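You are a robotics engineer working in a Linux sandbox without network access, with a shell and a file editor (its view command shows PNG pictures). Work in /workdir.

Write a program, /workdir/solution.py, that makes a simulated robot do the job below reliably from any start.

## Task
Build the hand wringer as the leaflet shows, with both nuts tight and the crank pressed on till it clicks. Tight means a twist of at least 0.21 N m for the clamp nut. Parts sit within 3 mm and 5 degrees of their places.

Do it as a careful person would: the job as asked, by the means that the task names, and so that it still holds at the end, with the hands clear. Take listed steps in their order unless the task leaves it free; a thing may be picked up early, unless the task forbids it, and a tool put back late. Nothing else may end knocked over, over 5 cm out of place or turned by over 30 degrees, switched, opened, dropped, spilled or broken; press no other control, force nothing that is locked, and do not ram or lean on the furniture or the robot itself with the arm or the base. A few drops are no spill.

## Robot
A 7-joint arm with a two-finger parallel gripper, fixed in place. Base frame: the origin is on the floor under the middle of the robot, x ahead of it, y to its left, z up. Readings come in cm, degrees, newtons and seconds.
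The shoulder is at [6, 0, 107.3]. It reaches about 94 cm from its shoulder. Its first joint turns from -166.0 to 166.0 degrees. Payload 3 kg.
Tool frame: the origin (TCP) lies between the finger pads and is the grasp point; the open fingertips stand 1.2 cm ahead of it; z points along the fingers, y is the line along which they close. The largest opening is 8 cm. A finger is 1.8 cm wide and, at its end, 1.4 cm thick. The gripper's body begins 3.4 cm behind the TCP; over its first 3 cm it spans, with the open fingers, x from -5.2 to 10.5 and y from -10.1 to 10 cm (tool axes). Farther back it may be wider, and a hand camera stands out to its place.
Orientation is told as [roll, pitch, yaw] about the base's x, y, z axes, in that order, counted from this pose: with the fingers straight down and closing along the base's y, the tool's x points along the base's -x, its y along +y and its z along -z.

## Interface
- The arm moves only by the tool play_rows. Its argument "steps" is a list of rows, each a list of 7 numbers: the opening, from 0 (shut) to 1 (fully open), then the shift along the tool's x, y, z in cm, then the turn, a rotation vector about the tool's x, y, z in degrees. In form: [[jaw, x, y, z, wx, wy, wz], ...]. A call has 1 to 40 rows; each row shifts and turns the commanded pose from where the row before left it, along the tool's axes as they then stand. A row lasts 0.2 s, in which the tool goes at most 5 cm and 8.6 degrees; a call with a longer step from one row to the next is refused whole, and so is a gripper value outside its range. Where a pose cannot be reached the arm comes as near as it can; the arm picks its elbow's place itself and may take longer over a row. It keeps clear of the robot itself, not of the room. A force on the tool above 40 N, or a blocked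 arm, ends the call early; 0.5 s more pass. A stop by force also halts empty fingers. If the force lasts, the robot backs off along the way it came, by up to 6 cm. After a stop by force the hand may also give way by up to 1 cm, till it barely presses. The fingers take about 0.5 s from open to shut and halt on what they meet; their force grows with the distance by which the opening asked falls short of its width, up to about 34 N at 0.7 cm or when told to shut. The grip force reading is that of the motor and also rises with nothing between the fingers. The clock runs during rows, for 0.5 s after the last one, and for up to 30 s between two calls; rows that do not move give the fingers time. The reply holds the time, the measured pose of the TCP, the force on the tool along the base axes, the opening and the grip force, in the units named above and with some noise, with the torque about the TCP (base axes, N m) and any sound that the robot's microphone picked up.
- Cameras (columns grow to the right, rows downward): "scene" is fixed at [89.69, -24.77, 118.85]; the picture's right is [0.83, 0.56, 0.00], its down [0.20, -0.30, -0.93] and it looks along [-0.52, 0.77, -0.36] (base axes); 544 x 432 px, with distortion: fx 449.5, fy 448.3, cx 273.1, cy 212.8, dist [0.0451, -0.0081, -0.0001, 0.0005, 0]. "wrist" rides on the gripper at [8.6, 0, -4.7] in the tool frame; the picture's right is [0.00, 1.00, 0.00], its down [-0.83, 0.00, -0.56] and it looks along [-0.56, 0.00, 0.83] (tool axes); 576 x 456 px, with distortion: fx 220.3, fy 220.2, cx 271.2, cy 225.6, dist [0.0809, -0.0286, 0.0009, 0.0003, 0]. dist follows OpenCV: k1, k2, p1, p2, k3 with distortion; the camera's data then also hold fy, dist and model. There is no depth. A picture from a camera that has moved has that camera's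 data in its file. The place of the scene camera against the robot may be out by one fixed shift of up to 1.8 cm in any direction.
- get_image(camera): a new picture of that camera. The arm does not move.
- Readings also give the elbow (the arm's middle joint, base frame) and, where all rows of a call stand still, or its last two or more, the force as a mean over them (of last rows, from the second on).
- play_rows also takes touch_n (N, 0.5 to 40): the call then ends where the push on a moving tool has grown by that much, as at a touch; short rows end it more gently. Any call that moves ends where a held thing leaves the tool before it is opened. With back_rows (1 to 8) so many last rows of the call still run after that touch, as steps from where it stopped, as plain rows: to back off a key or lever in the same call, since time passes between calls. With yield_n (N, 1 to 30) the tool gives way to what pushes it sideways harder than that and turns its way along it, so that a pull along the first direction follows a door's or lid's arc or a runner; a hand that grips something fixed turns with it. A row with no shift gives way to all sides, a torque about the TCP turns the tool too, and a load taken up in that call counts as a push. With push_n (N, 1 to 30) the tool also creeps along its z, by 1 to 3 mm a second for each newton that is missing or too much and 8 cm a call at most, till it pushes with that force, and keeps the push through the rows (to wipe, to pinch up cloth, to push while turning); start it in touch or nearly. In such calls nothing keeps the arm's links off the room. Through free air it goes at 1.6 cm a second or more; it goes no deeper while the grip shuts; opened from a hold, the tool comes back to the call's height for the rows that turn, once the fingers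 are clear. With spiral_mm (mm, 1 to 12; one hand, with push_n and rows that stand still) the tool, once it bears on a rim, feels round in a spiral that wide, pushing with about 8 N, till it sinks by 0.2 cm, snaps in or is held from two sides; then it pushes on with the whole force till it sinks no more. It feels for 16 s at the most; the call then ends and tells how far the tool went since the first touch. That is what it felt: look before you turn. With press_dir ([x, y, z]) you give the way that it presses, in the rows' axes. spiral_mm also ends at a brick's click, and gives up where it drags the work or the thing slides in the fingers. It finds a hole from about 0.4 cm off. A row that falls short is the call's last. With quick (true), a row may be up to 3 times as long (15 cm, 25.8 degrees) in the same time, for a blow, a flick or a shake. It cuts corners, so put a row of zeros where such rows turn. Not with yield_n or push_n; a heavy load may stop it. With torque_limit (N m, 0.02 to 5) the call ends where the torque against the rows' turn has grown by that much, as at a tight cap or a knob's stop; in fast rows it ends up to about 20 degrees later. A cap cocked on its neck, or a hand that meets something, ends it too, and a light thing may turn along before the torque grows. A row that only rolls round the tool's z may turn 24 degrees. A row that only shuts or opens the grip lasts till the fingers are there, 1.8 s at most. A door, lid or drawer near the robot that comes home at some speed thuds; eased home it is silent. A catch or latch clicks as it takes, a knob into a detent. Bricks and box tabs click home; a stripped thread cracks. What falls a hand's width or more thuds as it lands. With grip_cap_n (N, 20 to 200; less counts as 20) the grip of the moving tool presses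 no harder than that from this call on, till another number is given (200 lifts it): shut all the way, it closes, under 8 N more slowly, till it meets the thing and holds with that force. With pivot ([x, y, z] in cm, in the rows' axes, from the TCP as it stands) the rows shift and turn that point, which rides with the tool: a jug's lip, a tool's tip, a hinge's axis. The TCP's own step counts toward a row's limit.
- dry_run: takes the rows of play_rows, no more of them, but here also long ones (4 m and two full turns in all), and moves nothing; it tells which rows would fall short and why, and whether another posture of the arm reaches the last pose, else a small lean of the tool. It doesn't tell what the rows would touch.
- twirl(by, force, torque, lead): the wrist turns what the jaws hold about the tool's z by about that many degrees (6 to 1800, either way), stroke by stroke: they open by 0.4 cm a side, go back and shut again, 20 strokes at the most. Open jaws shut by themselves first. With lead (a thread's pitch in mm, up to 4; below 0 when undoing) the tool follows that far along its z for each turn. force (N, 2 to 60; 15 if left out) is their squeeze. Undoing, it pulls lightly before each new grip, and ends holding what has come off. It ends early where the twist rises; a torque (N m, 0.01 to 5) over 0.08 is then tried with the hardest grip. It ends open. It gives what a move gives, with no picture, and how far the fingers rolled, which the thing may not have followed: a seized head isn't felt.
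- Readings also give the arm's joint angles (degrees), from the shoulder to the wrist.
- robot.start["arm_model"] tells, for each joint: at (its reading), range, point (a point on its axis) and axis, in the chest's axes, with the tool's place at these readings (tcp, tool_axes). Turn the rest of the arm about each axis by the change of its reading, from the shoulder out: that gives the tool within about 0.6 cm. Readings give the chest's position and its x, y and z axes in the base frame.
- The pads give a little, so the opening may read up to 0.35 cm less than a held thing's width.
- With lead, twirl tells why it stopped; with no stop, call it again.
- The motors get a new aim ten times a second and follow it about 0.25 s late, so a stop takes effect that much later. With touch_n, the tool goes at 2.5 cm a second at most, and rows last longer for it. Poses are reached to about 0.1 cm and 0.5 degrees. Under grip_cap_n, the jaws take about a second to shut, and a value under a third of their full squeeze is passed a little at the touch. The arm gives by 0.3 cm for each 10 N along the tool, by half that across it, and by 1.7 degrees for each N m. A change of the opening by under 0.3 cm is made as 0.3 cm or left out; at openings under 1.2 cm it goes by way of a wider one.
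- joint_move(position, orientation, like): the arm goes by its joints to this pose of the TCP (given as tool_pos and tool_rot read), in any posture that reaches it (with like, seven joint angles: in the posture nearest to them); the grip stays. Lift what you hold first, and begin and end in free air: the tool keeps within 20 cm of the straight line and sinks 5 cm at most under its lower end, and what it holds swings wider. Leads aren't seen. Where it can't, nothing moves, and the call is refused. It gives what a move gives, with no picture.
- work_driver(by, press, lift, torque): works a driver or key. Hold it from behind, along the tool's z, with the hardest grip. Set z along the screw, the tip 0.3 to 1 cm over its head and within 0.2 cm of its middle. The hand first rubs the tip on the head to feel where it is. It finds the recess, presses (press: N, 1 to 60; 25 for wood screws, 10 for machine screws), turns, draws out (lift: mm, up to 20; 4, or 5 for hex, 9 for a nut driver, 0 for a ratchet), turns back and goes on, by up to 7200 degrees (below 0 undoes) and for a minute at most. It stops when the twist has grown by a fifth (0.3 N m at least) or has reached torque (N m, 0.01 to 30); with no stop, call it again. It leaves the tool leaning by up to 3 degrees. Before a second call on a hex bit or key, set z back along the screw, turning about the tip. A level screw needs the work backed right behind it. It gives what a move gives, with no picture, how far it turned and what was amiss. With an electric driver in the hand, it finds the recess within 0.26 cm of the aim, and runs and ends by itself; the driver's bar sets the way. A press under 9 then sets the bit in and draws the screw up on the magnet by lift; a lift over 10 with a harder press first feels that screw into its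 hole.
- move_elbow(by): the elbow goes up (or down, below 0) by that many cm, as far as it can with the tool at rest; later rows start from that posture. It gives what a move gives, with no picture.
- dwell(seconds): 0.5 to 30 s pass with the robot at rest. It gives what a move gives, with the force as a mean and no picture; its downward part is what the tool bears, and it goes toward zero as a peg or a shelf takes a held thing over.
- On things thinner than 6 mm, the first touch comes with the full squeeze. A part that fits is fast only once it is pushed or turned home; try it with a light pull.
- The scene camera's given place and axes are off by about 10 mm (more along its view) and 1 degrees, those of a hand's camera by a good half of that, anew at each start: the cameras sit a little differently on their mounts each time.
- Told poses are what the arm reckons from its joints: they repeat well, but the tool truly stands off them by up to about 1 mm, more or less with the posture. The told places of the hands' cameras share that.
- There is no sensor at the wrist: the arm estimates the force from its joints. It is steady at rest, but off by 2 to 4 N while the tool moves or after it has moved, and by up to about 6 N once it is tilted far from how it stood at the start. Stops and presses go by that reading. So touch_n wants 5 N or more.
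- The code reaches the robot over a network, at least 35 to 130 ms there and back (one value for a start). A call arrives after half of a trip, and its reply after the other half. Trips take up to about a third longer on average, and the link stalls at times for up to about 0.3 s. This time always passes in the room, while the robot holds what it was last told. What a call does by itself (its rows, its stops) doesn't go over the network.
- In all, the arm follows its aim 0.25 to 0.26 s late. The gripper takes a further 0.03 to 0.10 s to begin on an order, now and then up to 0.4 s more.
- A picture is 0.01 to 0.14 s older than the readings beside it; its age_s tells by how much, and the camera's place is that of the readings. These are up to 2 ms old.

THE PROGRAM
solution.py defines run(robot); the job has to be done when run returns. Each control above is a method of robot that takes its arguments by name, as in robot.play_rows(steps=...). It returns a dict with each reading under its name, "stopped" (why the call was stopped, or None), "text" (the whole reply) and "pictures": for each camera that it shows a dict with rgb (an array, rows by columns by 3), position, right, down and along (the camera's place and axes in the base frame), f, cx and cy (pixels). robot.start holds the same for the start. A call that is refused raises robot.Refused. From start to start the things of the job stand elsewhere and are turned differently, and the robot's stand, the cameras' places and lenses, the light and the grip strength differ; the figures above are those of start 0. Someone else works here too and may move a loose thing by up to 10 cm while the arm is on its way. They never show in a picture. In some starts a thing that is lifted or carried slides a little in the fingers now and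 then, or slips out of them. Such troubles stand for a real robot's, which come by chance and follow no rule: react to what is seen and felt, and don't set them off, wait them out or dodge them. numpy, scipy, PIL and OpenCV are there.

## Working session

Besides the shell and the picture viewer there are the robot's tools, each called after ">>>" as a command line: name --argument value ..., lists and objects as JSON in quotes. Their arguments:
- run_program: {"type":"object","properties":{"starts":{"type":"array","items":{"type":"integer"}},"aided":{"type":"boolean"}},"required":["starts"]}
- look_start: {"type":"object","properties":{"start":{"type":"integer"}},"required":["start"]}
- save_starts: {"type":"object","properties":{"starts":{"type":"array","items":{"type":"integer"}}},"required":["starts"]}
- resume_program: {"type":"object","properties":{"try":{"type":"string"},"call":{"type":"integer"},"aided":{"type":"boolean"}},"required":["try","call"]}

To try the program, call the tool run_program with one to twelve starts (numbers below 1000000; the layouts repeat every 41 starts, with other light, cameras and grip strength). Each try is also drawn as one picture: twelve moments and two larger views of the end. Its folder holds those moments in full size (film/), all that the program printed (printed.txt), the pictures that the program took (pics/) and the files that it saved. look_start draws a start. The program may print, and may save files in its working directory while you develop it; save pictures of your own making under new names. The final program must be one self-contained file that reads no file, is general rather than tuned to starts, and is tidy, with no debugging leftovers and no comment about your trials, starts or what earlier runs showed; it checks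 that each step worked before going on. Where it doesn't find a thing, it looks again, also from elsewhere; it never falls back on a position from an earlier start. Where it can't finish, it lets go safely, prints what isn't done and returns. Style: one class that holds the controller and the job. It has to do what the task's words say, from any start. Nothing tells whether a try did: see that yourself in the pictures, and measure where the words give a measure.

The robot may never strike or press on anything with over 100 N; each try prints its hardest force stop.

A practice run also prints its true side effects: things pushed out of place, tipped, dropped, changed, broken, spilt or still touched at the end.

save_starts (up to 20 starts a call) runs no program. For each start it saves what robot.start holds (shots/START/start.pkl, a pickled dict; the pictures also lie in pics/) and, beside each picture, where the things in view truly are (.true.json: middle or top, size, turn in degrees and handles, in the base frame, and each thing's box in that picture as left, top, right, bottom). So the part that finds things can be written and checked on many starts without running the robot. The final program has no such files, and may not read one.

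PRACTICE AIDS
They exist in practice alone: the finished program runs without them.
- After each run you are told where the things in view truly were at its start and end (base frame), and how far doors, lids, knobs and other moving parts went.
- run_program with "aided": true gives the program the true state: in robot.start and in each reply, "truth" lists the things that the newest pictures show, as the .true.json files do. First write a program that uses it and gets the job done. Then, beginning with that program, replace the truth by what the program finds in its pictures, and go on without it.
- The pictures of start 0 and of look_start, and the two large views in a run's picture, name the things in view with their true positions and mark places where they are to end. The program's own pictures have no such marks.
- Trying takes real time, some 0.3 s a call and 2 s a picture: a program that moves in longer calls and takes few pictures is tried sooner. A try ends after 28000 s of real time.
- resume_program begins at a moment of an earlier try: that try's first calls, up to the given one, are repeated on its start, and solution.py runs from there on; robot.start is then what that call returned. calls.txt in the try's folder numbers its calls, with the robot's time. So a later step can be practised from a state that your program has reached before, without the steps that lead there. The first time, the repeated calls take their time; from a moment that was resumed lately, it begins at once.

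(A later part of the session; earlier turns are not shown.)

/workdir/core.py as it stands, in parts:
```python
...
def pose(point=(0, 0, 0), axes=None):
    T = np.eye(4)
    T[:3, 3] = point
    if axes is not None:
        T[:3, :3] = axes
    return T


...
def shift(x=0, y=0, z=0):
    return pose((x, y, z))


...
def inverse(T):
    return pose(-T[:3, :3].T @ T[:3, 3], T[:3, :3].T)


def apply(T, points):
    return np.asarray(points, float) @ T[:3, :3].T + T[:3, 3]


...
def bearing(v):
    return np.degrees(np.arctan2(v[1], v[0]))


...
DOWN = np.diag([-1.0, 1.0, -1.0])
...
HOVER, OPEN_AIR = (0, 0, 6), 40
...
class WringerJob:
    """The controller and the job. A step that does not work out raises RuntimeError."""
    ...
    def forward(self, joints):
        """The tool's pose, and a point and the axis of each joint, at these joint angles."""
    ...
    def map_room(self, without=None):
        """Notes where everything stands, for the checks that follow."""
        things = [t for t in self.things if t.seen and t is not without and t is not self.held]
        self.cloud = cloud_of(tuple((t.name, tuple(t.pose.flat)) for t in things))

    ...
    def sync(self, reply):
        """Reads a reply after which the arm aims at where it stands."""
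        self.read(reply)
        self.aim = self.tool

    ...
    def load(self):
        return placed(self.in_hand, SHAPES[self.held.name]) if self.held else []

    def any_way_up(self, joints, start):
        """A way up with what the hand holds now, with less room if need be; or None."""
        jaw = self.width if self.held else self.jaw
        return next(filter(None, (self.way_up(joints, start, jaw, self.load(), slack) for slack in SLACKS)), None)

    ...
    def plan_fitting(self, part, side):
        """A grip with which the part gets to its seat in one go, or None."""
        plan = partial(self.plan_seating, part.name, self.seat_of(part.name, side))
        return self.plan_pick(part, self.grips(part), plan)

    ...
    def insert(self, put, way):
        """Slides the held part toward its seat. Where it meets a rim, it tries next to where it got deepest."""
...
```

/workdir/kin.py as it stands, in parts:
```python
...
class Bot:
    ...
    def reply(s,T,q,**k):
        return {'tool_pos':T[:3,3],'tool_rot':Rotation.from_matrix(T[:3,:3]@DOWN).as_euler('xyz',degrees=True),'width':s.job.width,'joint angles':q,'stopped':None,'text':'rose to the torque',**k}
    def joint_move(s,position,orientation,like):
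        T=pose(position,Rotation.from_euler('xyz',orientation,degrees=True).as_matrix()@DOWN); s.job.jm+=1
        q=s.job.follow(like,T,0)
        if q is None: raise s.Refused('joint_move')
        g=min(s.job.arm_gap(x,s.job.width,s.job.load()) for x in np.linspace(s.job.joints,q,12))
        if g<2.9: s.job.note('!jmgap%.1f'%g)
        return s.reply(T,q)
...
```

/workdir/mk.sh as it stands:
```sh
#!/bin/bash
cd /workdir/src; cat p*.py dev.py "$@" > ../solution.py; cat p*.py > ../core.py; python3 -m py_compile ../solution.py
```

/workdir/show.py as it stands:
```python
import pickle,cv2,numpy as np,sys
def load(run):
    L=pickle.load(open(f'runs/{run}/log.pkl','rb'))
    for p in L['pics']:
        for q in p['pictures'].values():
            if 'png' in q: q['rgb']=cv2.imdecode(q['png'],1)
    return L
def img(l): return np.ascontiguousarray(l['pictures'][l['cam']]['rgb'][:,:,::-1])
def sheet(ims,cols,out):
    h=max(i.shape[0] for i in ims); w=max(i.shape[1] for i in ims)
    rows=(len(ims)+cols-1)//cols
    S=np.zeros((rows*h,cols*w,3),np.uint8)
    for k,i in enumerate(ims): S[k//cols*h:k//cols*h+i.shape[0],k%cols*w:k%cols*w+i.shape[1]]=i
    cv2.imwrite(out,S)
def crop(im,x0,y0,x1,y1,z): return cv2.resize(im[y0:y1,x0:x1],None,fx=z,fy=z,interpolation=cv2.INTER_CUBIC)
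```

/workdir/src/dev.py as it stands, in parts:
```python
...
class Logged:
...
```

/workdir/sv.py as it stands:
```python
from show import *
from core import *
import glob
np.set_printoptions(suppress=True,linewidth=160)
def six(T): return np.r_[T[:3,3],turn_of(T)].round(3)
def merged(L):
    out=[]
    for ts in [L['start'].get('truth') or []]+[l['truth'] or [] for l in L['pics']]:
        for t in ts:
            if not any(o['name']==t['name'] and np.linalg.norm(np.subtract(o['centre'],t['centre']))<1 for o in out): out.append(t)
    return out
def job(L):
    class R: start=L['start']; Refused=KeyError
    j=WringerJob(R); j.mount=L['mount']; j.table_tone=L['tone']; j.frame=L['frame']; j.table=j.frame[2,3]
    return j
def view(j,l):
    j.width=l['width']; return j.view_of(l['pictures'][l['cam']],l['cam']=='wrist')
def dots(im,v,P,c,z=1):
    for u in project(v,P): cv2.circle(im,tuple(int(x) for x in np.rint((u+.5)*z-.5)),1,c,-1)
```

>>> run_program --starts '[47,48,57,60,65,72,76,80]' --aided true

```text
start 47: the program ran to its end; ended at 1100 s after 321 calls; force stops 0; side effects: none; picture: runs/040_start47/film.png
truly, at the start (base frame, cm): drive roller middle [29.5, 30.5, 76.7], turned -134.0 degrees; top roller middle [24.4, 26.5, 76.7], turned -134.0 degrees; bronze block middle [25.3, 16.4, 75.1], turned 50.0 degrees; pressure block middle [17.8, 51.1, 75.4], turned -61.0 degrees; pressure spring middle [51.9, 39.4, 75.2], turned -87.0 degrees; bronze block middle [48.8, 18.5, 75.1], turned -140.0 degrees; pressure block middle [61.3, 29.4, 75.4], turned 33.0 degrees; pressure spring middle [36.5, 30.9, 75.2], turned -112.0 degrees; wringer beam middle [8.8, 58.8, 74.6], turned 53.0 degrees; clamp nut middle [55.5,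 23.8, 74.8], turned -80.0 degrees; clamp nut middle [60.6, 17.0, 74.8], turned -46.0 degrees; wringer crank middle [25.7, 54.6, 75.0], turned 43.0 degrees; roller rest middle [26.5, 28.7, 74.7], turned -44.0 degrees
truly, at the end (base frame, cm): drive roller middle [39.5, 38.3, 82.4], turned -135.0 degrees; top roller middle [38.9, 38.9, 86.1], turned 45.0 degrees; bronze block middle [31.0, 46.7, 80.5], turned 135.0 degrees; pressure block middle [31.1, 46.7, 88.3], turned 135.0 degrees; pressure spring middle [46.6, 31.1, 89.9], turned -56.0 degrees; bronze block middle [46.6, 31.1, 80.5], turned -45.0 degrees; pressure block middle [46.7, 31.1, 88.3], turned -45.0 degrees; pressure spring middle [31.1, 46.6, 89.9], turned 78.0 degrees; wringer beam middle [39.6, 39.6, 91.9], turned -45.0 degrees; clamp nut middle [32.6, 48.2, 93.3], turned -103.0 degrees; clamp nut middle [48.1, 32.6, 93.3], turned -60.0 degrees; wringer crank middle [50.0, 27.9, 79.6], turned 46.0 degrees; wringer leaflet middle [61.3, 56.2, 87.3], turned -32.0 degrees
nut: the grip missed
The wringer is built.

start 48: the program ran to its end; ended at 1052 s after 280 calls; force stops 0; side effects: none; picture: runs/040_start48/film.png
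truly, at the start (base frame, cm): drive roller middle [28.7, 34.8, 76.7], turned -134.0 degrees; top roller middle [23.6, 30.8, 76.7], turned -134.0 degrees; bronze block middle [15.9, 59.4, 75.1], turned -150.0 degrees; pressure block middle [1.6, 67.6, 75.4], turned -118.0 degrees; pressure spring middle [58.5, 23.6, 75.2], turned 122.0 degrees; bronze block middle [40.2, 32.3, 75.1], turned 152.0 degrees; pressure block middle [58.6, 30.9, 75.4], turned -72.0 degrees; pressure spring middle [68.0, 38.1, 75.2], turned 135.0 degrees; wringer beam middle [16.9, 78.3, 74.6], turned 40.0 degrees; clamp nut middle [40.4, 59.5, 74.8], turned -131.0 degrees; clamp nut middle [56.5, 36.3, 74.8], turned 86.0 degrees; wringer crank middle [19.4, 66.7, 75.0], turned 58.0 degrees; roller rest middle [25.7, 33.0, 74.7], turned -44.0 degrees
truly, at the end (base frame, cm): drive roller middle [36.0, 48.9, 82.4], turned -135.0 degrees; top roller middle [35.4, 49.4, 86.1], turned 45.0 degrees; bronze block middle [27.5, 57.3, 80.5], turned 135.0 degrees; pressure block middle [27.6, 57.2, 88.3], turned -45.0 degrees; pressure spring middle [43.2, 41.6, 90.0], turned -88.0 degrees; bronze block middle [43.1, 41.7, 80.5], turned 135.0 degrees; pressure block middle [43.1, 41.7, 88.4], turned -45.0 degrees; pressure spring middle [27.6, 57.2, 89.9], turned -70.0 degrees; wringer beam middle [36.1, 50.2, 91.9], turned -45.0 degrees; clamp nut middle [29.0, 58.8, 93.3], turned 14.0 degrees; clamp nut middle [44.6, 43.2, 93.3], turned 72.0 degrees; wringer crank middle [46.5, 38.5, 79.6], turned -136.0 degrees; wringer leaflet middle [56.1, 70.5, 87.3], turned -63.0 degrees
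The wringer is built.

start 57: the program ran to its end; ended at 901 s after 453 calls; force stops 0; side effects: wr bush0 on the floor; picture: runs/040_start57/film.png
truly, at the start (base frame, cm): drive roller middle [19.1, 49.4, 76.7], turned -128.0 degrees; top roller middle [14.5, 44.8, 76.7], turned -128.0 degrees; bronze block middle [9.5, 39.8, 75.1], turned -178.0 degrees; pressure block middle [40.9, 56.3, 75.4], turned 55.0 degrees; pressure spring middle [31.3, 32.3, 75.2], turned 54.0 degrees; bronze block middle [59.5, 22.1, 75.1], turned 152.0 degrees; pressure block middle [39.3, 27.9, 75.4], turned 169.0 degrees; pressure spring middle [47.5, 35.4, 75.2], turned -95.0 degrees; wringer beam middle [8.2, 73.0, 74.6], turned -122.0 degrees; clamp nut middle [41.6, 17.1, 74.8], turned -164.0 degrees; clamp nut middle [57.4, 30.7, 74.8], turned 148.0 degrees; wringer crank middle [21.4, 65.5, 75.0], turned 21.0 degrees; roller rest middle [16.3, 47.2, 74.7], turned -38.0 degrees
truly, at the end (base frame, cm): drive roller middle [19.1, 49.4, 76.7], turned -128.0 degrees; top roller middle [14.5, 44.8, 76.7], turned -128.0 degrees; pressure block middle [40.9, 56.3, 75.4], turned 55.0 degrees; pressure spring middle [31.3, 32.3, 75.2], turned 54.0 degrees; bronze block middle [50.1, 31.7, 75.1], turned 111.0 degrees; pressure block middle [39.3, 27.9, 75.4], turned 169.0 degrees; pressure spring middle [51.6, 28.9, 75.2], turned -122.0 degrees; wringer beam middle [8.2, 73.0, 74.6], turned -122.0 degrees; clamp nut middle [41.6, 17.1, 74.8], turned -164.0 degrees; clamp nut middle [57.4, 30.7, 74.8], turned 148.0 degrees; wringer crank middle [21.4, 65.5, 75.0], turned 21.0 degrees
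bronze block: something is in the way
bronze block: something is in the way
bronze block: something is in the way
bronze block: something is in the way
Stopped: gave up on the bronze block. Not fitted: bronze block, bronze block, drive roller, top roller, pressu

start 60: the program ran to its end; ended at 1196 s after 351 calls; force stops 0; side effects: none; picture: runs/040_start60/film.png
truly, at the start (base frame, cm): drive roller middle [40.8, -19.3, 76.7], turned 115.0 degrees; top roller middle [38.9, -13.1, 76.7], turned 115.0 degrees; bronze block middle [64.4, -28.4, 75.1], turned -32.0 degrees; pressure block middle [57.1, -4.8, 75.4], turned -9.0 degrees; pressure spring middle [32.2, -53.3, 75.2], turned -41.0 degrees; bronze block middle [17.7, -36.5, 75.1], turned -171.0 degrees; pressure block middle [44.8, -43.8, 75.4], turned -128.0 degrees; pressure spring middle [48.0, -47.0, 75.2], turned -8.0 degrees; wringer beam middle [78.5, -6.7, 74.6], turned 138.0 degrees; clamp nut middle [26.1, -32.4, 74.8], turned 99.0 degrees; clamp nut middle [27.6, -44.4, 74.8], turned 69.0 degrees; wringer crank middle [68.3, -18.7, 75.0], turned -49.0 degrees; roller rest middle [40.2, -15.9, 74.7], turned -155.0 degrees
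truly, at the end (base frame, cm): drive roller middle [45.4, -32.5, 82.4], turned 135.0 degrees; top roller middle [46.0, -31.8, 86.1], turned -45.0 degrees; bronze block middle [53.7, -24.0, 80.5], turned -135.0 degrees; pressure block middle [53.8, -24.0, 88.3], turned -135.0 degrees; pressure spring middle [38.2, -39.5, 89.9], turned 117.0 degrees; bronze block middle [38.1, -39.6, 80.5], turned -135.0 degrees; pressure block middle [38.2, -39.6, 88.3], turned -135.0 degrees; pressure spring middle [53.7, -24.0, 89.9], turned 33.0 degrees; wringer beam middle [46.6, -32.5, 91.9], turned -135.0 degrees; clamp nut middle [55.2, -25.5, 93.3], turned 90.0 degrees; clamp nut middle [39.7, -41.1, 93.3], turned 41.0 degrees; wringer crank middle [34.9, -43.0, 79.6], turned -44.0 degrees; wringer leaflet middle [56.9, -59.6, 87.3], turned -138.0 degrees
spring: stopped in row 19: the held thing left the tool; the commanded pose is now the measured one
crank: stopped in row 9: the held thing left the tool; the commanded pose is now the measured one
crank: stopped in row 8: the held thing left the tool; the commanded pose is now the measured one
The wringer is built.

start 65: the program ran to its end; ended at 310 s after 144 calls; force stops 0; side effects: none; picture: runs/040_start65/film.png
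truly, at the start (base frame, cm): drive roller middle [21.4, 56.5, 76.7], turned -145.0 degrees; top roller middle [15.7, 53.5, 76.7], turned -145.0 degrees; bronze block middle [0.7, 73.4, 75.1], turned -120.0 degrees; pressure spring middle [53.1, 42.2, 75.2], turned 163.0 degrees; bronze block middle [60.5, 42.9, 75.1], turned 21.0 degrees; pressure block middle [46.3, 42.0, 75.4], turned 42.0 degrees; pressure spring middle [33.4, 40.5, 75.2], turned -91.0 degrees; wringer beam middle [9.4, 73.3, 74.6], turned 43.0 degrees; clamp nut middle [59.4, 26.2, 74.8], turned 26.0 degrees; clamp nut middle [68.5, 34.1, 74.8], turned 87.0 degrees; wringer crank middle [22.7, 75.2, 75.0], turned 38.0 degrees
truly, at the end (base frame, cm): drive roller middle [21.4, 56.5, 76.7], turned -145.0 degrees; top roller middle [15.7, 53.5, 76.7], turned -145.0 degrees; bronze block middle [27.6, 64.4, 80.5], turned 135.0 degrees; pressure block middle [49.6, 34.0, 75.4], turned 135.0 degrees; pressure spring middle [53.1, 42.2, 75.2], turned 163.0 degrees; bronze block middle [43.1, 48.8, 80.5], turned -45.0 degrees; pressure block middle [46.3, 42.0, 75.4], turned 42.0 degrees; pressure spring middle [33.4, 40.5, 75.2], turned -91.0 degrees; wringer beam middle [9.4, 73.3, 74.6], turned 43.0 degrees; clamp nut middle [59.4, 26.2, 74.8], turned 26.0 degrees; clamp nut middle [68.5, 34.1, 74.8], turned 87.0 degrees; wringer crank middle [22.7, 75.2, 75.0], turned 38.0 degrees; roller rest middle [18.1, 55.3, 74.7], turned -55.0 degrees
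drive roller: it found no way there; nothing moved
drive roller: it found no way there; nothing moved
drive roller: it found no way there; nothing moved
drive roller: it found no way there; nothing moved
Stopped: gave up on the drive roller. Not fitted: drive roller, top roller, pressure block, pressure block, sp

start 72: the program ran to its end; ended at 1099 s after 280 calls; force stops 0; side effects: none; picture: runs/040_start72/film.png
truly, at the start (base frame, cm): drive roller middle [32.4, 45.9, 76.7], turned -135.0 degrees; top roller middle [27.2, 42.0, 76.7], turned -135.0 degrees; bronze block middle [45.9, 69.6, 75.1], turned 94.0 degrees; pressure block middle [20.4, 57.7, 75.4], turned -113.0 degrees; pressure spring middle [51.7, 28.3, 75.2], turned 97.0 degrees; bronze block middle [54.3, 24.8, 75.1], turned 25.0 degrees; pressure block middle [60.6, 55.3, 75.4], turned 60.0 degrees; pressure spring middle [56.7, 40.4, 75.2], turned -78.0 degrees; wringer beam middle [13.9, 81.9, 74.6], turned -70.0 degrees; clamp nut middle [42.0, 25.1, 74.8], turned 36.0 degrees; clamp nut middle [69.6, 42.7, 74.8], turned 43.0 degrees; wringer crank middle [26.0, 67.9, 75.0], turned 43.0 degrees
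truly, at the end (base frame, cm): drive roller middle [32.4, 45.9, 76.7], turned -135.0 degrees; top roller middle [27.2, 42.0, 76.7], turned -135.0 degrees; bronze block middle [45.9, 69.6, 75.1], turned 94.0 degrees; pressure block middle [20.4, 57.7, 75.4], turned -113.0 degrees; pressure spring middle [51.7, 28.3, 75.2], turned 97.0 degrees; bronze block middle [53.7, 45.3, 80.5], turned -45.0 degrees; pressure block middle [88.4, 38.7, 74.9], turned 127.0 degrees; pressure spring middle [56.7, 40.4, 75.2], turned -78.0 degrees; wringer beam middle [13.9, 81.9, 74.6], turned -70.0 degrees; clamp nut middle [42.0, 25.1, 74.8], turned 36.0 degrees; clamp nut middle [69.6, 42.7, 74.8], turned 43.0 degrees; wringer crank middle [26.0, 67.9, 75.0], turned 43.0 degrees; wringer leaflet middle [63.2, 72.6, 87.3], turned -47.0 degrees; roller rest middle [29.4, 44.1, 74.7], turned -45.0 degrees
bronze block: not found
bronze block: no way to take it
bronze block: no way to take it
bronze block: no way to take it
Stopped: gave up on the bronze block. Not fitted: bronze block, drive roller, top roller, pressure block, pres

start 76: the program ran to its end; ended at 960 s after 292 calls; force stops 0; side effects: none; picture: runs/040_start76/film.png
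truly, at the start (base frame, cm): drive roller middle [22.6, 44.6, 76.7], turned -143.0 degrees; top roller middle [17.0, 41.4, 76.7], turned -143.0 degrees; bronze block middle [3.4, 56.5, 75.1], turned -174.0 degrees; pressure block middle [45.5, 56.9, 75.4], turned -138.0 degrees; pressure spring middle [23.5, 60.6, 75.2], turned -91.0 degrees; bronze block middle [30.7, 21.7, 75.1], turned -11.0 degrees; pressure block middle [36.7, 26.3, 75.4], turned 16.0 degrees; pressure spring middle [45.6, 32.4, 75.2], turned -154.0 degrees; wringer beam middle [20.4, 77.1, 74.6], turned 38.0 degrees; clamp nut middle [70.7, 28.5, 74.8], turned 180.0 degrees; clamp nut middle [56.4, 39.1, 74.8], turned -71.0 degrees; wringer crank middle [29.1, 68.8, 75.0], turned 44.0 degrees; roller rest middle [19.3, 43.2, 74.7], turned -53.0 degrees
truly, at the end (base frame, cm): drive roller middle [36.0, 48.9, 82.4], turned -135.0 degrees; top roller middle [35.3, 49.5, 86.1], turned 45.0 degrees; bronze block middle [27.5, 57.3, 80.5], turned -45.0 degrees; pressure block middle [27.5, 57.3, 88.3], turned -45.0 degrees; pressure spring middle [27.4, 57.3, 89.9], turned -57.0 degrees; bronze block middle [43.1, 41.7, 80.5], turned -45.0 degrees; pressure block middle [43.1, 41.7, 88.3], turned -45.0 degrees; pressure spring middle [43.1, 41.7, 89.9], turned -19.0 degrees; wringer beam middle [36.1, 50.2, 91.9], turned -45.0 degrees; clamp nut middle [44.6, 43.2, 93.3], turned 180.0 degrees; clamp nut middle [29.1, 58.8, 93.3], turned -133.0 degrees; wringer crank middle [46.5, 38.5, 79.6], turned 45.0 degrees; wringer leaflet middle [53.6, 69.0, 87.3], turned -50.0 degrees
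The wringer is built.

start 80: the program ran to its end; ended at 1094 s after 328 calls; force stops 0; side effects: none; picture: runs/040_start80/film.png
truly, at the start (base frame, cm): drive roller middle [29.7, 45.1, 76.7], turned -93.0 degrees; top roller middle [28.5, 38.8, 76.7], turned -93.0 degrees; bronze block middle [-5.1, 50.0, 75.1], turned 139.0 degrees; pressure block middle [-0.6, 67.9, 75.4], turned 130.0 degrees; pressure spring middle [54.9, 46.1, 75.2], turned -128.0 degrees; bronze block middle [48.8, 65.6, 75.1], turned -171.0 degrees; pressure block middle [41.1, 50.8, 75.4], turned -77.0 degrees; pressure spring middle [55.2, 64.1, 75.2], turned 121.0 degrees; wringer beam middle [-16.1, 52.0, 74.6], turned -89.0 degrees; clamp nut middle [27.7, 71.2, 74.8], turned 19.0 degrees; clamp nut middle [34.2, 70.5, 74.8], turned 139.0 degrees; wringer crank middle [4.6, 59.5, 75.0], turned 108.0 degrees
truly, at the end (base frame, cm): drive roller middle [25.9, 60.1, 82.4], turned -90.0 degrees; top roller middle [25.1, 60.0, 86.1], turned 90.0 degrees; bronze block middle [36.0, 60.0, 80.5], turned 180.0 degrees; pressure block middle [14.0, 60.0, 88.3], turned -180.0 degrees; pressure spring middle [14.1, 59.9, 89.9], turned 48.0 degrees; pressure block middle [36.1, 60.0, 88.3], turned -180.0 degrees; pressure spring middle [36.1, 60.0, 89.9], turned -60.0 degrees; wringer beam middle [24.9, 61.0, 91.9], turned 0.0 degrees; clamp nut middle [14.0, 62.1, 93.3], turned -34.0 degrees; clamp nut middle [36.0, 62.1, 93.3], turned -71.0 degrees; wringer crank middle [40.7, 60.1, 79.6], turned 91.0 degrees; roller rest middle [28.7, 41.9, 74.7], turned -3.0 degrees
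The wringer is built.
```

```bash
cd /workdir; cut -c1-250 runs/040_start57/log.txt | head -130
```

```text
[12 22] frame [ 35.259  49.592  74.008  -0.001   0.002 -44.97 ] mount [ 0.137  0.026  0.034 -0.225 -0.735  0.124] unseen []
[12 22] awkward [] cpu 26
[12 22] STEP bronze block call 12
[12 22] take bronze block [36.4 -2.3  1.1] lean 0 w 1.9 jaw 3.9 q3 0 plan_seating cpu 26
[14 53]   fit settle 1 [ 0.03 -0.14  0.   -0.    0.    0.78] q0.90
  #18 play_rows {'steps': 7} t 60.3 p [59.41, 22.05, 81.84] [0.3, 0.0, 61.6] F [-0.2, 0.3, -1.4] M [-0.15, -0.01, -0.04] w 0.0 31.8 q [35, 29, -12, 121, 11, 32, -47] stopped in row 7: the held thing left the tool; the commanded pose is now the measur
bronze block: stopped in row 7: the held thing left the tool; the commanded pose is now the measured one
[23 69] inspect bronze block [42.8 -5.2  0.9] tilt 90
[29 84]    pose_at views 3
[29 84]    -> True [42.87 -5.27  0.89] tilt 90 truth-est [ 0.07 -0.02  0.  ] tilt90
[29 84] take bronze block [-11.4 -25.1   1.1] lean 0 w 1.9 jaw 3.9 q3 0 plan_seating cpu 31
[31 96]   fit settle 1 [ 0.   -0.14  0.   -0.    0.   -0.28] q0.90
[36 104]   hold w 1.81 truth-est (tool) [-0.19 -0.01  0.08] tilt0
  #37 play_rows {'steps': 26} t 109.2 p [39.42, 42.7, 96.43] [0.2, 0.1, 49.6] F [0.3, 0.7, -0.8] M [-0.15, -0.02, -0.06] w 0.0 32.0 q [71, 7, -19, 127, 4, 46, 0] heard: thud stopped in row 24: the held thing left the tool; the commanded pose is now t
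bronze block: stopped in row 24: the held thing left the tool; the commanded pose is now the measured one
  #38 play_rows {'steps': 14} t 112.6 p [37.14, 42.29, 103.95] [0.1, 16.4, 9.8] F [-0.3, -0.6, -0.2] M [-0.07, -0.04, -0.14] w 0.0 31.7 q [68, 5, -19, 115, 13, 73, 34] heard: thud, thud thud, thud
[66 159]   painted 0 -1.00
[68 165]   painted 142 0.00
[70 169]   painted 139 0.00
[72 171]   painted 1 0.00
[72 171]   seated truth-seat [31.94 -5.29 -5.61] tilt90
[72 171] take bronze block [42.9 -5.3  0.9] lean 28 w 3.0 jaw 5.0 q3 -3 plan_setting_down cpu 37
[74 181]   fit settle 1 [-0.01 -0.04  0.   -0.    0.   -0.66] q0.90
[79 188]   hold w 2.94 truth-est (tool) [-0.01  0.04  0.04] tilt90
  #80 play_rows {'steps': 21} t 190.1 p [60.61, 16.28, 81.66] [23.6, -19.2, 45.1] F [-0.9, 0.2, -0.3] M [-0.16, -0.04, -0.17] w 0.0 28.4 q [36, 33, -27, 118, 64, 51, -86] stopped in row 6: the held thing left the tool; the commanded pose is now the m
bronze block: stopped in row 6: the held thing left the tool; the commanded pose is now the measured one
[86 201] inspect bronze block [36.4 -7.2  0.9] tilt 90
[92 217]    pose_at views 3
[92 217]    -> True [36.38 -7.29  0.88] tilt 90 truth-est [0.06 0.02 0.02] tilt90
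[121 270]   painted 0 -1.00
[123 275]   painted 137 0.00
[125 279]   painted 134 0.00
[127 282]   painted 6 0.00
[127 282]   seated truth-seat [25.44 -7.27 -5.61] tilt90
[127 282] take bronze block [36.4 -7.3  0.9] lean 28 w 3.0 jaw 5.0 q3 -0 plan_setting_down cpu 45
[129 292]   fit settle 1 [ 0.33 -0.74 -0.    0.    0.   -1.75] q0.13
bronze block: the grip missed
[138 312] inspect bronze block [ 33.3 -16.6   0.9] tilt 90
[144 328]    pose_at views 3
[144 328]    -> True [ 33.33 -16.63   0.9 ] tilt 90 truth-est [ 0.06 -0.04 -0.01] tilt90
[173 380]   painted 160 0.00
[175 386]   painted 134 0.00
[177 390]   painted 143 0.00
[179 393]   painted 5 0.00
[179 393]   seated truth-seat [ 22.39 -16.67  -5.61] tilt90
[179 393] take bronze block [ 33.3 -16.6   0.9] lean 28 w 3.0 jaw 5.0 q3 -1 plan_setting_down cpu 54
[181 403]   fit settle 1 [-0.01 -0.1  -0.   -0.    0.    1.5 ] q0.90
[186 410]   hold w 2.94 truth-est (tool) [ 0.03 -0.06 -0.01] tilt90
[188 413]   hold w 2.94 truth-est (tool) [-0.01  0.05  0.09] tilt165
[223 477]   painted 160 0.00
[225 482]   painted 135 0.00
[227 486]   painted 139 0.00
[229 489]   painted 0 -1.00
[229 489]   seated truth-seat [22.75 -7.97 -5.41] tilt180
[229 489] take bronze block [34.  -8.   1.1] lean 0 w 1.9 jaw 3.9 q3 0 plan_seating cpu 56
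[231 495]   fit settle 1 [-0.3   0.19  0.    0.    0.   -0.03] q0.90
[236 502]   hold w 1.81 truth-est (tool) [-0.1   0.02  0.04] tilt180
  #237 play_rows {'steps': 22} t 506.6 p [43.17, 41.57, 96.39] [-0.1, 0.1, 45.1] F [-0.9, -0.4, -0.3] M [-0.11, -0.06, -0.04] w 0.0 29.5 q [40, 9, 8, 124, -2, 47, 4] heard: thud stopped in row 22: the held thing left the tool; the commanded pose is n
bronze block: stopped in row 22: the held thing left the tool; the commanded pose is now the measured one
[241 513] inspect bronze block [23.1 -2.1  1.1] tilt 0
[247 529]    pose_at views 3
[247 529]    -> True [23.15 -2.18  1.07] tilt 0 truth-est [-0.01  0.01  0.02] tilt0
[276 580]   painted 0 -1.00
[278 586]   painted 136 0.00
[280 590]   painted 138 0.00
[282 592]   painted 0 -1.00
[282 592]   seated truth-seat [12.14 -2.17 -5.41] tilt0
[282 592] take bronze block [23.2 -2.2  1.1] lean 0 w 1.9 jaw 3.9 q3 0 plan_seating cpu 61
[284 597]   fit settle 1 [-0.06  0.02  0.   -0.    0.   -0.12] q0.90
[286 600]   touch 6 at [23.04 -2.2   3.61] F [ 0.4 -0.8 -0.9]
[287 601]   touch 8 at [23.03 -2.18  3.59] F [-1.3 -3.5  6.3]
bronze block: something is in the way
[317 653]   painted 161 0.00
[319 659]   painted 133 0.00
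[321 663]   painted 140 0.00
[323 665]   painted 2 0.00
[323 665]   seated truth-seat [12.14 -2.17 -5.41] tilt0
[323 665] take bronze block [23.1 -2.2  1.1] lean 0 w 1.9 jaw 3.9 q3 0 plan_seating cpu 63
[325 670]   fit settle 1 [-0.02  0.02  0.   -0.    0.    0.08] q0.90
[327 674]   touch 6 at [23.11 -2.15  3.61] F [-0.2 -0.6 -0.2]
[328 674]   touch 8 at [23.12 -2.15  3.62] F [ 0.4  0.4 -0.7]
bronze block: something is in the way
[358 727]   painted 160 0.00
[360 733]   painted 137 0.00
[362 737]   painted 139 0.00
[364 740]   painted 11 0.00
[364 740]   seated truth-seat [12.14 -2.17 -5.41] tilt0
[364 740] take bronze block [23.1 -2.2  1.1] lean 0 w 1.9 jaw 3.9 q3 0 plan_seating cpu 65
[366 744]   fit settle 1 [ 0.03 -0.01  0.   -0.    0.   -0.07] q0.90
[368 748]   touch 6 at [23.04 -2.19  3.6 ] F [-0.2 -0.1 -1.1]
[369 749]   touch 8 at [23.07 -2.15  3.61] F [-1.  -0.1 -1.1]
bronze block: something is in the way
[399 800]   painted 153 0.00
[401 806]   painted 138 0.00
[403 810]   painted 146 0.00
[405 813]   painted 7 0.00
[405 813]   seated truth-seat [12.14 -2.17 -5.41] tilt0
[405 813] take bronze block [23.1 -2.2  1.1] lean 0 w 1.9 jaw 3.9 q3 0 plan_seating cpu 67
[407 818]   fit settle 1 [-0.    0.    0.   -0.    0.    0.22] q0.90
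[409 821]   touch 6 at [23.09 -2.18  3.6 ] F [-0.4  0.1 -0.7]
[410 822]   touch 8 at [23.09 -2.18  3.6 ] F [-0.5 -0.4 -1.1]
bronze block: something is in the way
[440 874]   painted 156 0.00
[442 880]   painted 133 0.00
[444 884]   painted 145 0.00
[446 886]   painted 6 0.00
[446 886]   seated truth-seat [12.14 -2.17 -5.41] tilt0
[446 886] take bronze block [23.1 -2.2  1.1] lean 0 w 1.9 jaw 3.9 q3 0 plan_seating cpu 70
[448 891]   fit settle 1 [-0.01 -0.03  0.    0.    0.   -0.11] q0.90
[450 894]   touch 6 at [23.13 -2.28  3.63] F [-0.3  0.7 -0.9]
[451 896]   touch 8 at [23.14 -2.27  3.61] F [-1.1 -0.1 -0.4]
bronze block: something is in the way
Stopped: gave up on the bronze block. Not fitted: bronze block, bronze block, drive roller, top roller, pressure block, pressure block, spring, spring, beam, nut, nut, crank.
```

```bash
cd /workdir; cut -c1-250 runs/040_start65/log.txt | tail -32; tail -40 runs/040_start65/calls.txt | cut -c1-260
```

```text
[41 112]   hold w 1.84 truth-est (tool) [-0.13 -0.01  0.04] tilt1
[44 119]   touch 6 at [10.97 -0.02 18.26] F [ 0.6 -2.1  1.9]
[47 122]   touch 6 at [11.11 -0.07 18.22] F [-0.8 -2.   1.1]
[50 125]   touch 6 at [11.11  0.13 18.4 ] F [-1.1 -1.4  0.9]
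[53 129]   touch 6 at [11.05 -0.13 18.2 ] F [-0.3 -0.7 -0.1]
[56 132]   touch 6 at [10.89 -0.13 18.19] F [ 1.1 -2.2  0.3]
[59 136]   touch 6 at [10.94 -0.18 17.84] F [ 0.1 -1.2 -0.1]
[63 142]   painted 16 0.09
[65 146]   painted 133 0.88
[65 146]   seated truth-seat [-0.02 -0.09  0.  ] tilt0
[65 146] STEP bronze block call 65
[65 146] take bronze block [-36.5 -12.7   1.1] lean 0 w 1.9 jaw 3.9 q3 -0 plan_seating cpu 42
[67 154]   fit settle 1 [ 0.1  -0.03 -0.   -0.   -0.    0.61] q0.86
[72 162]   hold w 1.84 truth-est (tool) [-0.05 -0.07 -0.07] tilt0
[74 168]   hold w 1.84 truth-est (tool) [-0.08  0.01 -0.06] tilt0
[77 175]   touch 6 at [-10.95  -0.04  18.1 ] F [-0.4 -1.7  1. ]
  #81 play_rows {'steps': 3} t 182.5 p [27.58, 64.28, 90.82] [0.0, -0.1, 45.0] F [-1.3, -0.3, 1.8] M [-0.08, -0.11, 0.24] w 2.75 0.0 q [74, 33, -3, 96, 2, 51, 25] heard: thud thud
[83 184]   painted 12 0.54
[85 188]   painted 131 0.90
[85 188]   seated truth-seat [-0.01  0.    0.  ] tilt0
[85 188] STEP drive roller call 85
[85 188] take drive roller [-10.7  -9.8   2.7] lean 0 w 3.8 jaw 5.8 q3 -67 plan_seating cpu 55
drive roller: it found no way there; nothing moved
[91 208] take drive roller [-10.7  -9.8   2.7] lean 0 w 3.8 jaw 5.8 q3 -67 plan_seating cpu 67
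drive roller: it found no way there; nothing moved
[99 234] take drive roller [-10.7  -9.8   2.7] lean 0 w 3.8 jaw 5.8 q3 -67 plan_seating cpu 80
drive roller: it found no way there; nothing moved
[107 260] take drive roller [-10.7  -9.8   2.7] lean 0 w 3.8 jaw 5.8 q3 -67 plan_seating cpu 92
drive roller: it found no way there; nothing moved
[115 285] take drive roller [-10.7  -9.8   2.7] lean 0 w 3.8 jaw 5.8 q3 -67 plan_seating cpu 102
drive roller: it found no way there; nothing moved
Stopped: gave up on the drive roller. Not fitted: drive roller, top roller, pressure block, pressure block, spring, spring, beam, nut, nut, crank.
85 188.0 s get_image
86 201.8 s play_rows
87 201.8 s get_image
88 203.9 s play_rows
89 205.9 s joint_move
90 207.3 s joint_move
91 208.5 s joint_move
92 221.8 s play_rows
93 224.9 s joint_move
94 226.9 s play_rows
95 226.9 s get_image
96 229.0 s play_rows
97 231.2 s joint_move
98 232.6 s joint_move
99 233.7 s joint_move
100 248.1 s play_rows
101 251.2 s joint_move
102 253.2 s play_rows
103 253.2 s get_image
104 255.4 s play_rows
105 257.4 s joint_move
106 258.9 s joint_move
107 260.1 s joint_move
108 273.2 s play_rows
109 276.4 s joint_move
110 278.3 s play_rows
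111 278.4 s get_image
112 280.6 s play_rows
113 282.8 s joint_move
114 284.2 s joint_move
115 285.3 s joint_move
116 296.4 s play_rows
117 299.6 s joint_move
118 301.5 s play_rows
119 301.6 s get_image
120 303.6 s play_rows
121 305.7 s joint_move
122 307.1 s joint_move
123 308.3 s joint_move
124 309.9 s play_rows
```

```bash
cd /workdir; cut -c1-220 runs/040_start72/log.txt | head -70
```

```text
[15 29] frame [ 45.988  52.958  73.998  -0.002   0.001 -45.093] mount [-0.616  0.125 -0.524 -0.652  0.16   0.895] unseen []
[15 29] awkward ['bronze block', 'pressure block'] cpu 40
[15 29] STEP bronze block call 15
[15 29] take pressure block [ 8.7 11.9  0.9] lean 5 w 3.0 jaw 8.0 q3 -42 plan_setting_down cpu 80
[19 68]   fit settle 1 [ 0.05  0.03 -0.    0.    0.    0.29] q0.88
[24 77]   hold w 2.95 truth-est (tool) [ 0.02  0.18 -0.03] tilt2
  #27 play_rows {'steps': 16} t 86.9 p [61.58, 31.35, 88.9] [0.1, 0.1, 135.1] F [0.4, -0.9, -1.1] M [0.12, -0.03, -0.04] w 0.0 30.0 q [27, 28, 2, 107, -2, 45, -104] heard: thud stopped in row 12: the held thing left the 
bronze block: stopped in row 12: the held thing left the tool; the commanded pose is now the measured one
[31 97] inspect pressure block [39.6 19.5  1.5] tilt 90
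[37 108]    pose_at views 3
[37 108]    -> True [39.65 19.98  0.92] tilt 90 truth-est [-0.1   0.08 -0.01] tilt90
[37 108] take bronze block [ 25.9 -14.1   1.1] lean 0 w 1.9 jaw 3.9 q3 0 plan_seating cpu 109
[39 141]   fit settle 1 [ 0.06  0.04  0.   -0.   -0.   -0.26] q0.89
[44 148]   hold w 1.82 truth-est (tool) [-0.08 -0.02  0.02] tilt0
[46 153]   hold w 1.82 truth-est (tool) [ 0.02  0.08 -0.04] tilt0
  #50 play_rows {'steps': 3} t 164.8 p [53.75, 45.21, 90.51] [0.0, -0.1, 44.7] F [2.4, 0.4, 0.2] M [0.04, 0.09, 0.03] w 2.73 0.1 q [44, 30, 0, 102, 0, 48, -2] heard: thud thud
[52 167]   painted 67 0.77
[52 167]   seated truth-seat [-0.13  0.06  0.  ] tilt0
[52 167] STEP bronze block call 52
bronze block: no way to take it
[56 204] inspect bronze block [-11.7  11.7   1.1] tilt 0
[62 222]    pose_at views 3
[62 222]    -> True [-11.82  11.71   1.08] tilt 0 truth-est [-0.03 -0.02  0.02] tilt0
bronze block: no way to take it
[66 259] inspect bronze block [-11.7  11.7   1.1] tilt 0
[72 277]    pose_at views 3
[72 277]    -> True [-11.82  11.7    1.08] tilt 0 truth-est [-0.03 -0.02  0.02] tilt0
bronze block: no way to take it
[76 314] inspect bronze block [-11.7  11.7   1.1] tilt 0
[82 332]    pose_at views 3
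[82 332]    -> True [-11.8   11.71   1.09] tilt 0 truth-est [-0.05 -0.02  0.02] tilt0
bronze block: no way to take it
[111 424]   painted 128 0.00
[113 434]   painted 129 0.00
[115 438]   painted 139 0.00
[117 441]   painted 21 0.00
[117 441]   seated truth-seat [-0.85 11.69 -5.4 ] tilt0
bronze block: not found
[121 447] inspect bronze block [-11.7  11.7   1.1] tilt 0
[127 465]    pose_at views 3
[127 465]    -> True [-11.81  11.7    1.08] tilt 0 truth-est [-0.04 -0.02  0.02] tilt0
bronze block: no way to take it
[131 502] inspect bronze block [-11.7  11.7   1.1] tilt 0
[137 520]    pose_at views 3
[137 520]    -> True [-11.78  11.71   1.08] tilt 0 truth-est [-0.07 -0.02  0.02] tilt0
bronze block: no way to take it
[141 557] inspect bronze block [-11.7  11.7   1.1] tilt 0
[147 575]    pose_at views 3
[147 575]    -> True [-11.81  11.69   1.09] tilt 0 truth-est [-0.04 -0.01  0.01] tilt0
bronze block: no way to take it
[176 666]   painted 130 0.00
[178 676]   painted 128 0.00
[180 680]   painted 136 0.00
[182 683]   painted 22 0.00
[182 683]   seated truth-seat [-0.85 11.69 -5.4 ] tilt0
bronze block: not found
[186 689] inspect bronze block [-11.7  11.7   1.1] tilt 0
[192 706]    pose_at views 3
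[192 706]    -> True [-11.79  11.71   1.08] tilt 0 truth-est [-0.06 -0.02  0.02] tilt0
bronze block: no way to take it
[196 743] inspect bronze block [-11.7  11.7   1.1] tilt 0
[202 761]    pose_at views 3
[202 761]    -> True [-11.79  11.7    1.09] tilt 0 truth-est [-0.06 -0.02  0.01] tilt0
bronze block: no way to take it
[206 798] inspect bronze block [-11.7  11.7   1.1] tilt 0
[212 816]    pose_at views 3
[212 816]    -> True [-11.8   11.74   1.08] tilt 0 truth-est [-0.05 -0.05  0.02] tilt0
bronze block: no way to take it
[243 914]   painted 126 0.00
[245 926]   painted 127 0.00
```

```bash
cd /workdir
cat > /tmp/a65.py <<'EOF'
import sys; sys.path.insert(0,'/workdir')
from sv import *
L=load('040_start65'); j=job(L); j.__dict__.update(pickle.loads(L['states'][85]))
print(j.arm['range'], j.shoulder, six(j.frame))
for t in j.things: print(t.name, apply(inverse(j.frame),t.pose[:3,3]).round(1), '%.0f'%bearing((inverse(j.frame)@t.pose)[:3,0]),t.loose)
part=next(t for t in j.things if t.name=='drive roller')
g=j.plan_fitting(part,1); print(g.joints.round(0), g.total, g.put.joints.round(0), six(inverse(j.frame)@g.tool))
j.map_room(); w=j.any_way_up(g.joints,shift(*HOVER)@g.tool); print(w[1].round(0), w[0][-1][:3,3], j.forward(w[1])[1][3])
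EOF
python3 /tmp/a65.py; ls runs/040_start65/ runs/040_start65/film | head -30; grep -v "^\[" runs/040_start65/printed.txt | head
```

```text
[[-164.0, 164.0], [-99.0, 99.0], [-164.0, 164.0], [6.0, 174.0], [-164.0, 164.0], [-33.0, 179.0], [-209.0, 119.0]] [  6.01   0.   107.29] [ 35.392  56.617  73.996   0.      0.    -44.944]
nut [39.2  7.5  0.8] 107 True
nut [38.3 -4.5  0.8] -71 True
bronze block [11.   0.   6.5] 0 False
spring [22.7  2.4  1.2] 105 True
pressure block [18.  -2.6  0.9] 86 True
spring [ 10.  -12.7   1.2] -112 True
frame [-0.  0.  0.] 0 False
leaflet [-0.8 20.6  0. ] -11 False
pressure block [26.  -6.   0.9] 0 True
drive roller [-10.7  -9.8   2.7] -10 True
rest [-11.3 -12.9  -0. ] -10 False
top roller [-11.8 -16.    2.7] 170 True
crank [-25.8   1.8   1. ] -6 True
beam [-30.2  -6.5   0.6] 88 True
bronze block [-11.    0.    6.5] 0 False
[136.  57. -67. 117.  67.  57.  88.] 6.17862707498004 [ 60.  20.   0. 108.  -0.  52. 105.] [ -7.564 -10.35    2.684  15.654 179.318   0.001]
[149.  43. -98. 103.  42.  86.  99.] [ 22.72647565  54.63390584 113.99639319] [ -7.44468241  17.47391035 131.38174155]
runs/040_start65/:
calls.txt
film
film.png
log.pkl
log.txt
pics
printed.txt
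solution.py

runs/040_start65/film:
00_0s.png
01_21s.png
02_59s.png
03_81s.png
04_92s.png
05_112s.png
06_125s.png
07_154s.png
08_177s.png
09_222s.png
10_248s.png
11_310s.png
drive roller: it found no way there; nothing moved
drive roller: it found no way there; nothing moved
drive roller: it found no way there; nothing moved
drive roller: it found no way there; nothing moved
Stopped: gave up on the drive roller. Not fitted: drive roller, top roller, pressure block, pressure block, sp
```

View /workdir/runs/040_start65/film.png

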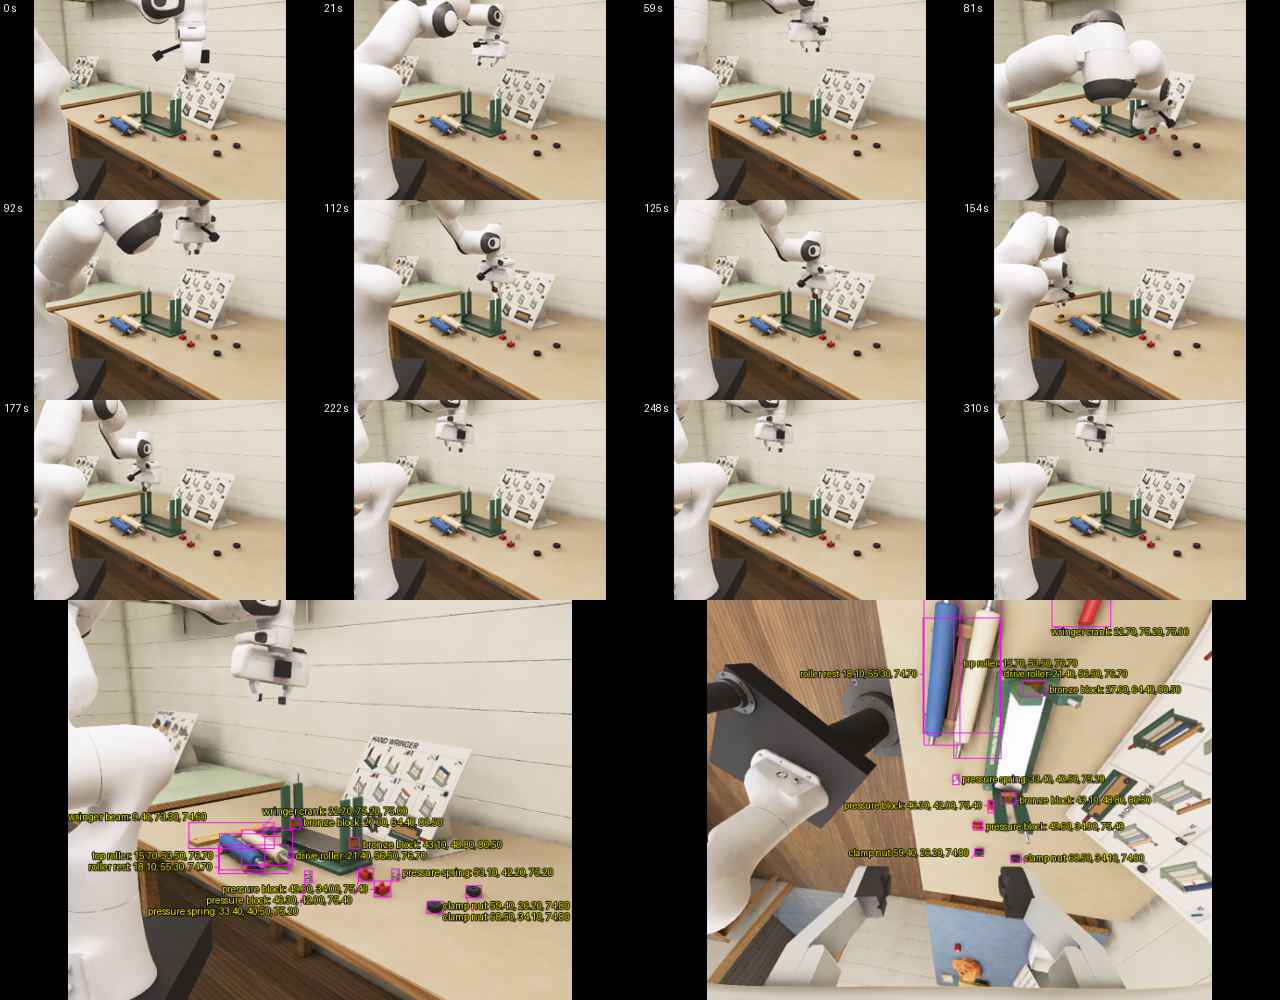

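```bash
cd /workdir; cat > src/e_14.py <<'EOF'

def run(robot):
    r=Logged(robot); j=WringerJob(r)
    def jm(q):
        q=np.array(q,float); T=j.forward(q)[0]
        a=Rotation.from_matrix(T[:3,:3]@DOWN).as_euler('xyz',degrees=True)
        try:
            j.sync(robot.joint_move(position=T[:3,3].tolist(),orientation=a.tolist(),like=q.tolist())); print(q,'->',j.joints.round(0),j.reply['elbow'])
        except robot.Refused as e: print(q,'refused',str(e)[:60])
    print(j.joints)
    for q in ([149,43,-98,103,42,86,99],[149,43,-98,103,42,86,60],[140,39,-85,104,36,84,95],[130,35,-72,105,30,82,90],[120,32,-60,105,25,80,85],[130,35,-72,105,30,82,90],[135,37,-80,105,33,83,93],[140,39,-85,104,36,84,95],[145,41,-92,104,39,85,97],[149,43,-98,103,42,86,99],[109,43,-98,103,42,86,99],[69,43,-98,103,42,86,99]): jm(q)
EOF
./mk.sh e_14.py
```

```text
(no output)
```

>>> resume_program --try "040_start65" --call 91

```text
start 65: the program ran to its end; ended at 219 s after 12 calls; force stops 0; side effects: none; picture: runs/041_start65/film.png
truly, at the start (base frame, cm): drive roller middle [21.4, 56.5, 76.7], turned -145.0 degrees; top roller middle [15.7, 53.5, 76.7], turned -145.0 degrees; bronze block middle [0.7, 73.4, 75.1], turned -120.0 degrees; pressure spring middle [53.1, 42.2, 75.2], turned 163.0 degrees; bronze block middle [60.5, 42.9, 75.1], turned 21.0 degrees; pressure block middle [46.3, 42.0, 75.4], turned 42.0 degrees; pressure spring middle [33.4, 40.5, 75.2], turned -91.0 degrees; wringer beam middle [9.4, 73.3, 74.6], turned 43.0 degrees; clamp nut middle [59.4, 26.2, 74.8], turned 26.0 degrees; clamp nut middle [68.5, 34.1, 74.8], turned 87.0 degrees; wringer crank middle [22.7, 75.2, 75.0], turned 38.0 degrees
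truly, at the end (base frame, cm): drive roller middle [21.4, 56.5, 76.7], turned -145.0 degrees; top roller middle [15.7, 53.5, 76.7], turned -145.0 degrees; bronze block middle [27.6, 64.4, 80.5], turned 135.0 degrees; pressure block middle [49.6, 34.0, 75.4], turned 135.0 degrees; pressure spring middle [53.1, 42.2, 75.2], turned 163.0 degrees; bronze block middle [43.1, 48.8, 80.5], turned -45.0 degrees; pressure block middle [46.3, 42.0, 75.4], turned 42.0 degrees; pressure spring middle [33.4, 40.5, 75.2], turned -91.0 degrees; wringer beam middle [9.4, 73.3, 74.6], turned 43.0 degrees; clamp nut middle [59.4, 26.2, 74.8], turned 26.0 degrees; clamp nut middle [68.5, 34.1, 74.8], turned 87.0 degrees; wringer crank middle [22.7, 75.2, 75.0], turned 38.0 degrees
[138.1  36.  -82.6 101.2  34.9  85.1  93.4]
[149.  43. -98. 103.  42.  86.  99.] refused it found no way there; nothing moved
[149.  43. -98. 103.  42.  86.  60.] refused it found no way there; nothing moved
[140.  39. -85. 104.  36.  84.  95.] -> [140.  37. -84. 104.  34.  83.  96.] [-3.8, 19.0, 131.9]
[130.  35. -72. 105.  30.  82.  90.] -> [130.  34. -71. 105.  29.  82.  90.] [-0.7, 20.41, 131.91]
[120.  32. -60. 105.  25.  80.  85.] -> [120.  32. -60. 105.  25.  80.  85.] [2.1, 21.1, 131.88]
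[130.  35. -72. 105.  30.  82.  90.] -> [130.  34. -71. 105.  29.  82.  91.] [-0.7, 20.4, 131.91]
[135.  37. -80. 105.  33.  83.  93.] -> [134.  35. -78. 105.  31.  82.  94.] [-1.9, 19.61, 132.2]
[140.  39. -85. 104.  36.  84.  95.] -> [140.  37. -84. 104.  34.  83.  96.] [-3.9, 19.02, 131.9]
[145.  41. -92. 104.  39.  85.  97.] refused it found no way there; nothing moved
[149.  43. -98. 103.  42.  86.  99.] refused it found no way there; nothing moved
[109.  43. -98. 103.  42.  86.  99.] -> [109.  42. -98. 103.  41.  85.  99.] [7.0, 21.9, 131.49]
[ 69.  43. -98. 103.  42.  86.  99.] -> [ 70.  42. -98. 103.  41.  85. 100.] [20.69, 16.11, 131.61]
```

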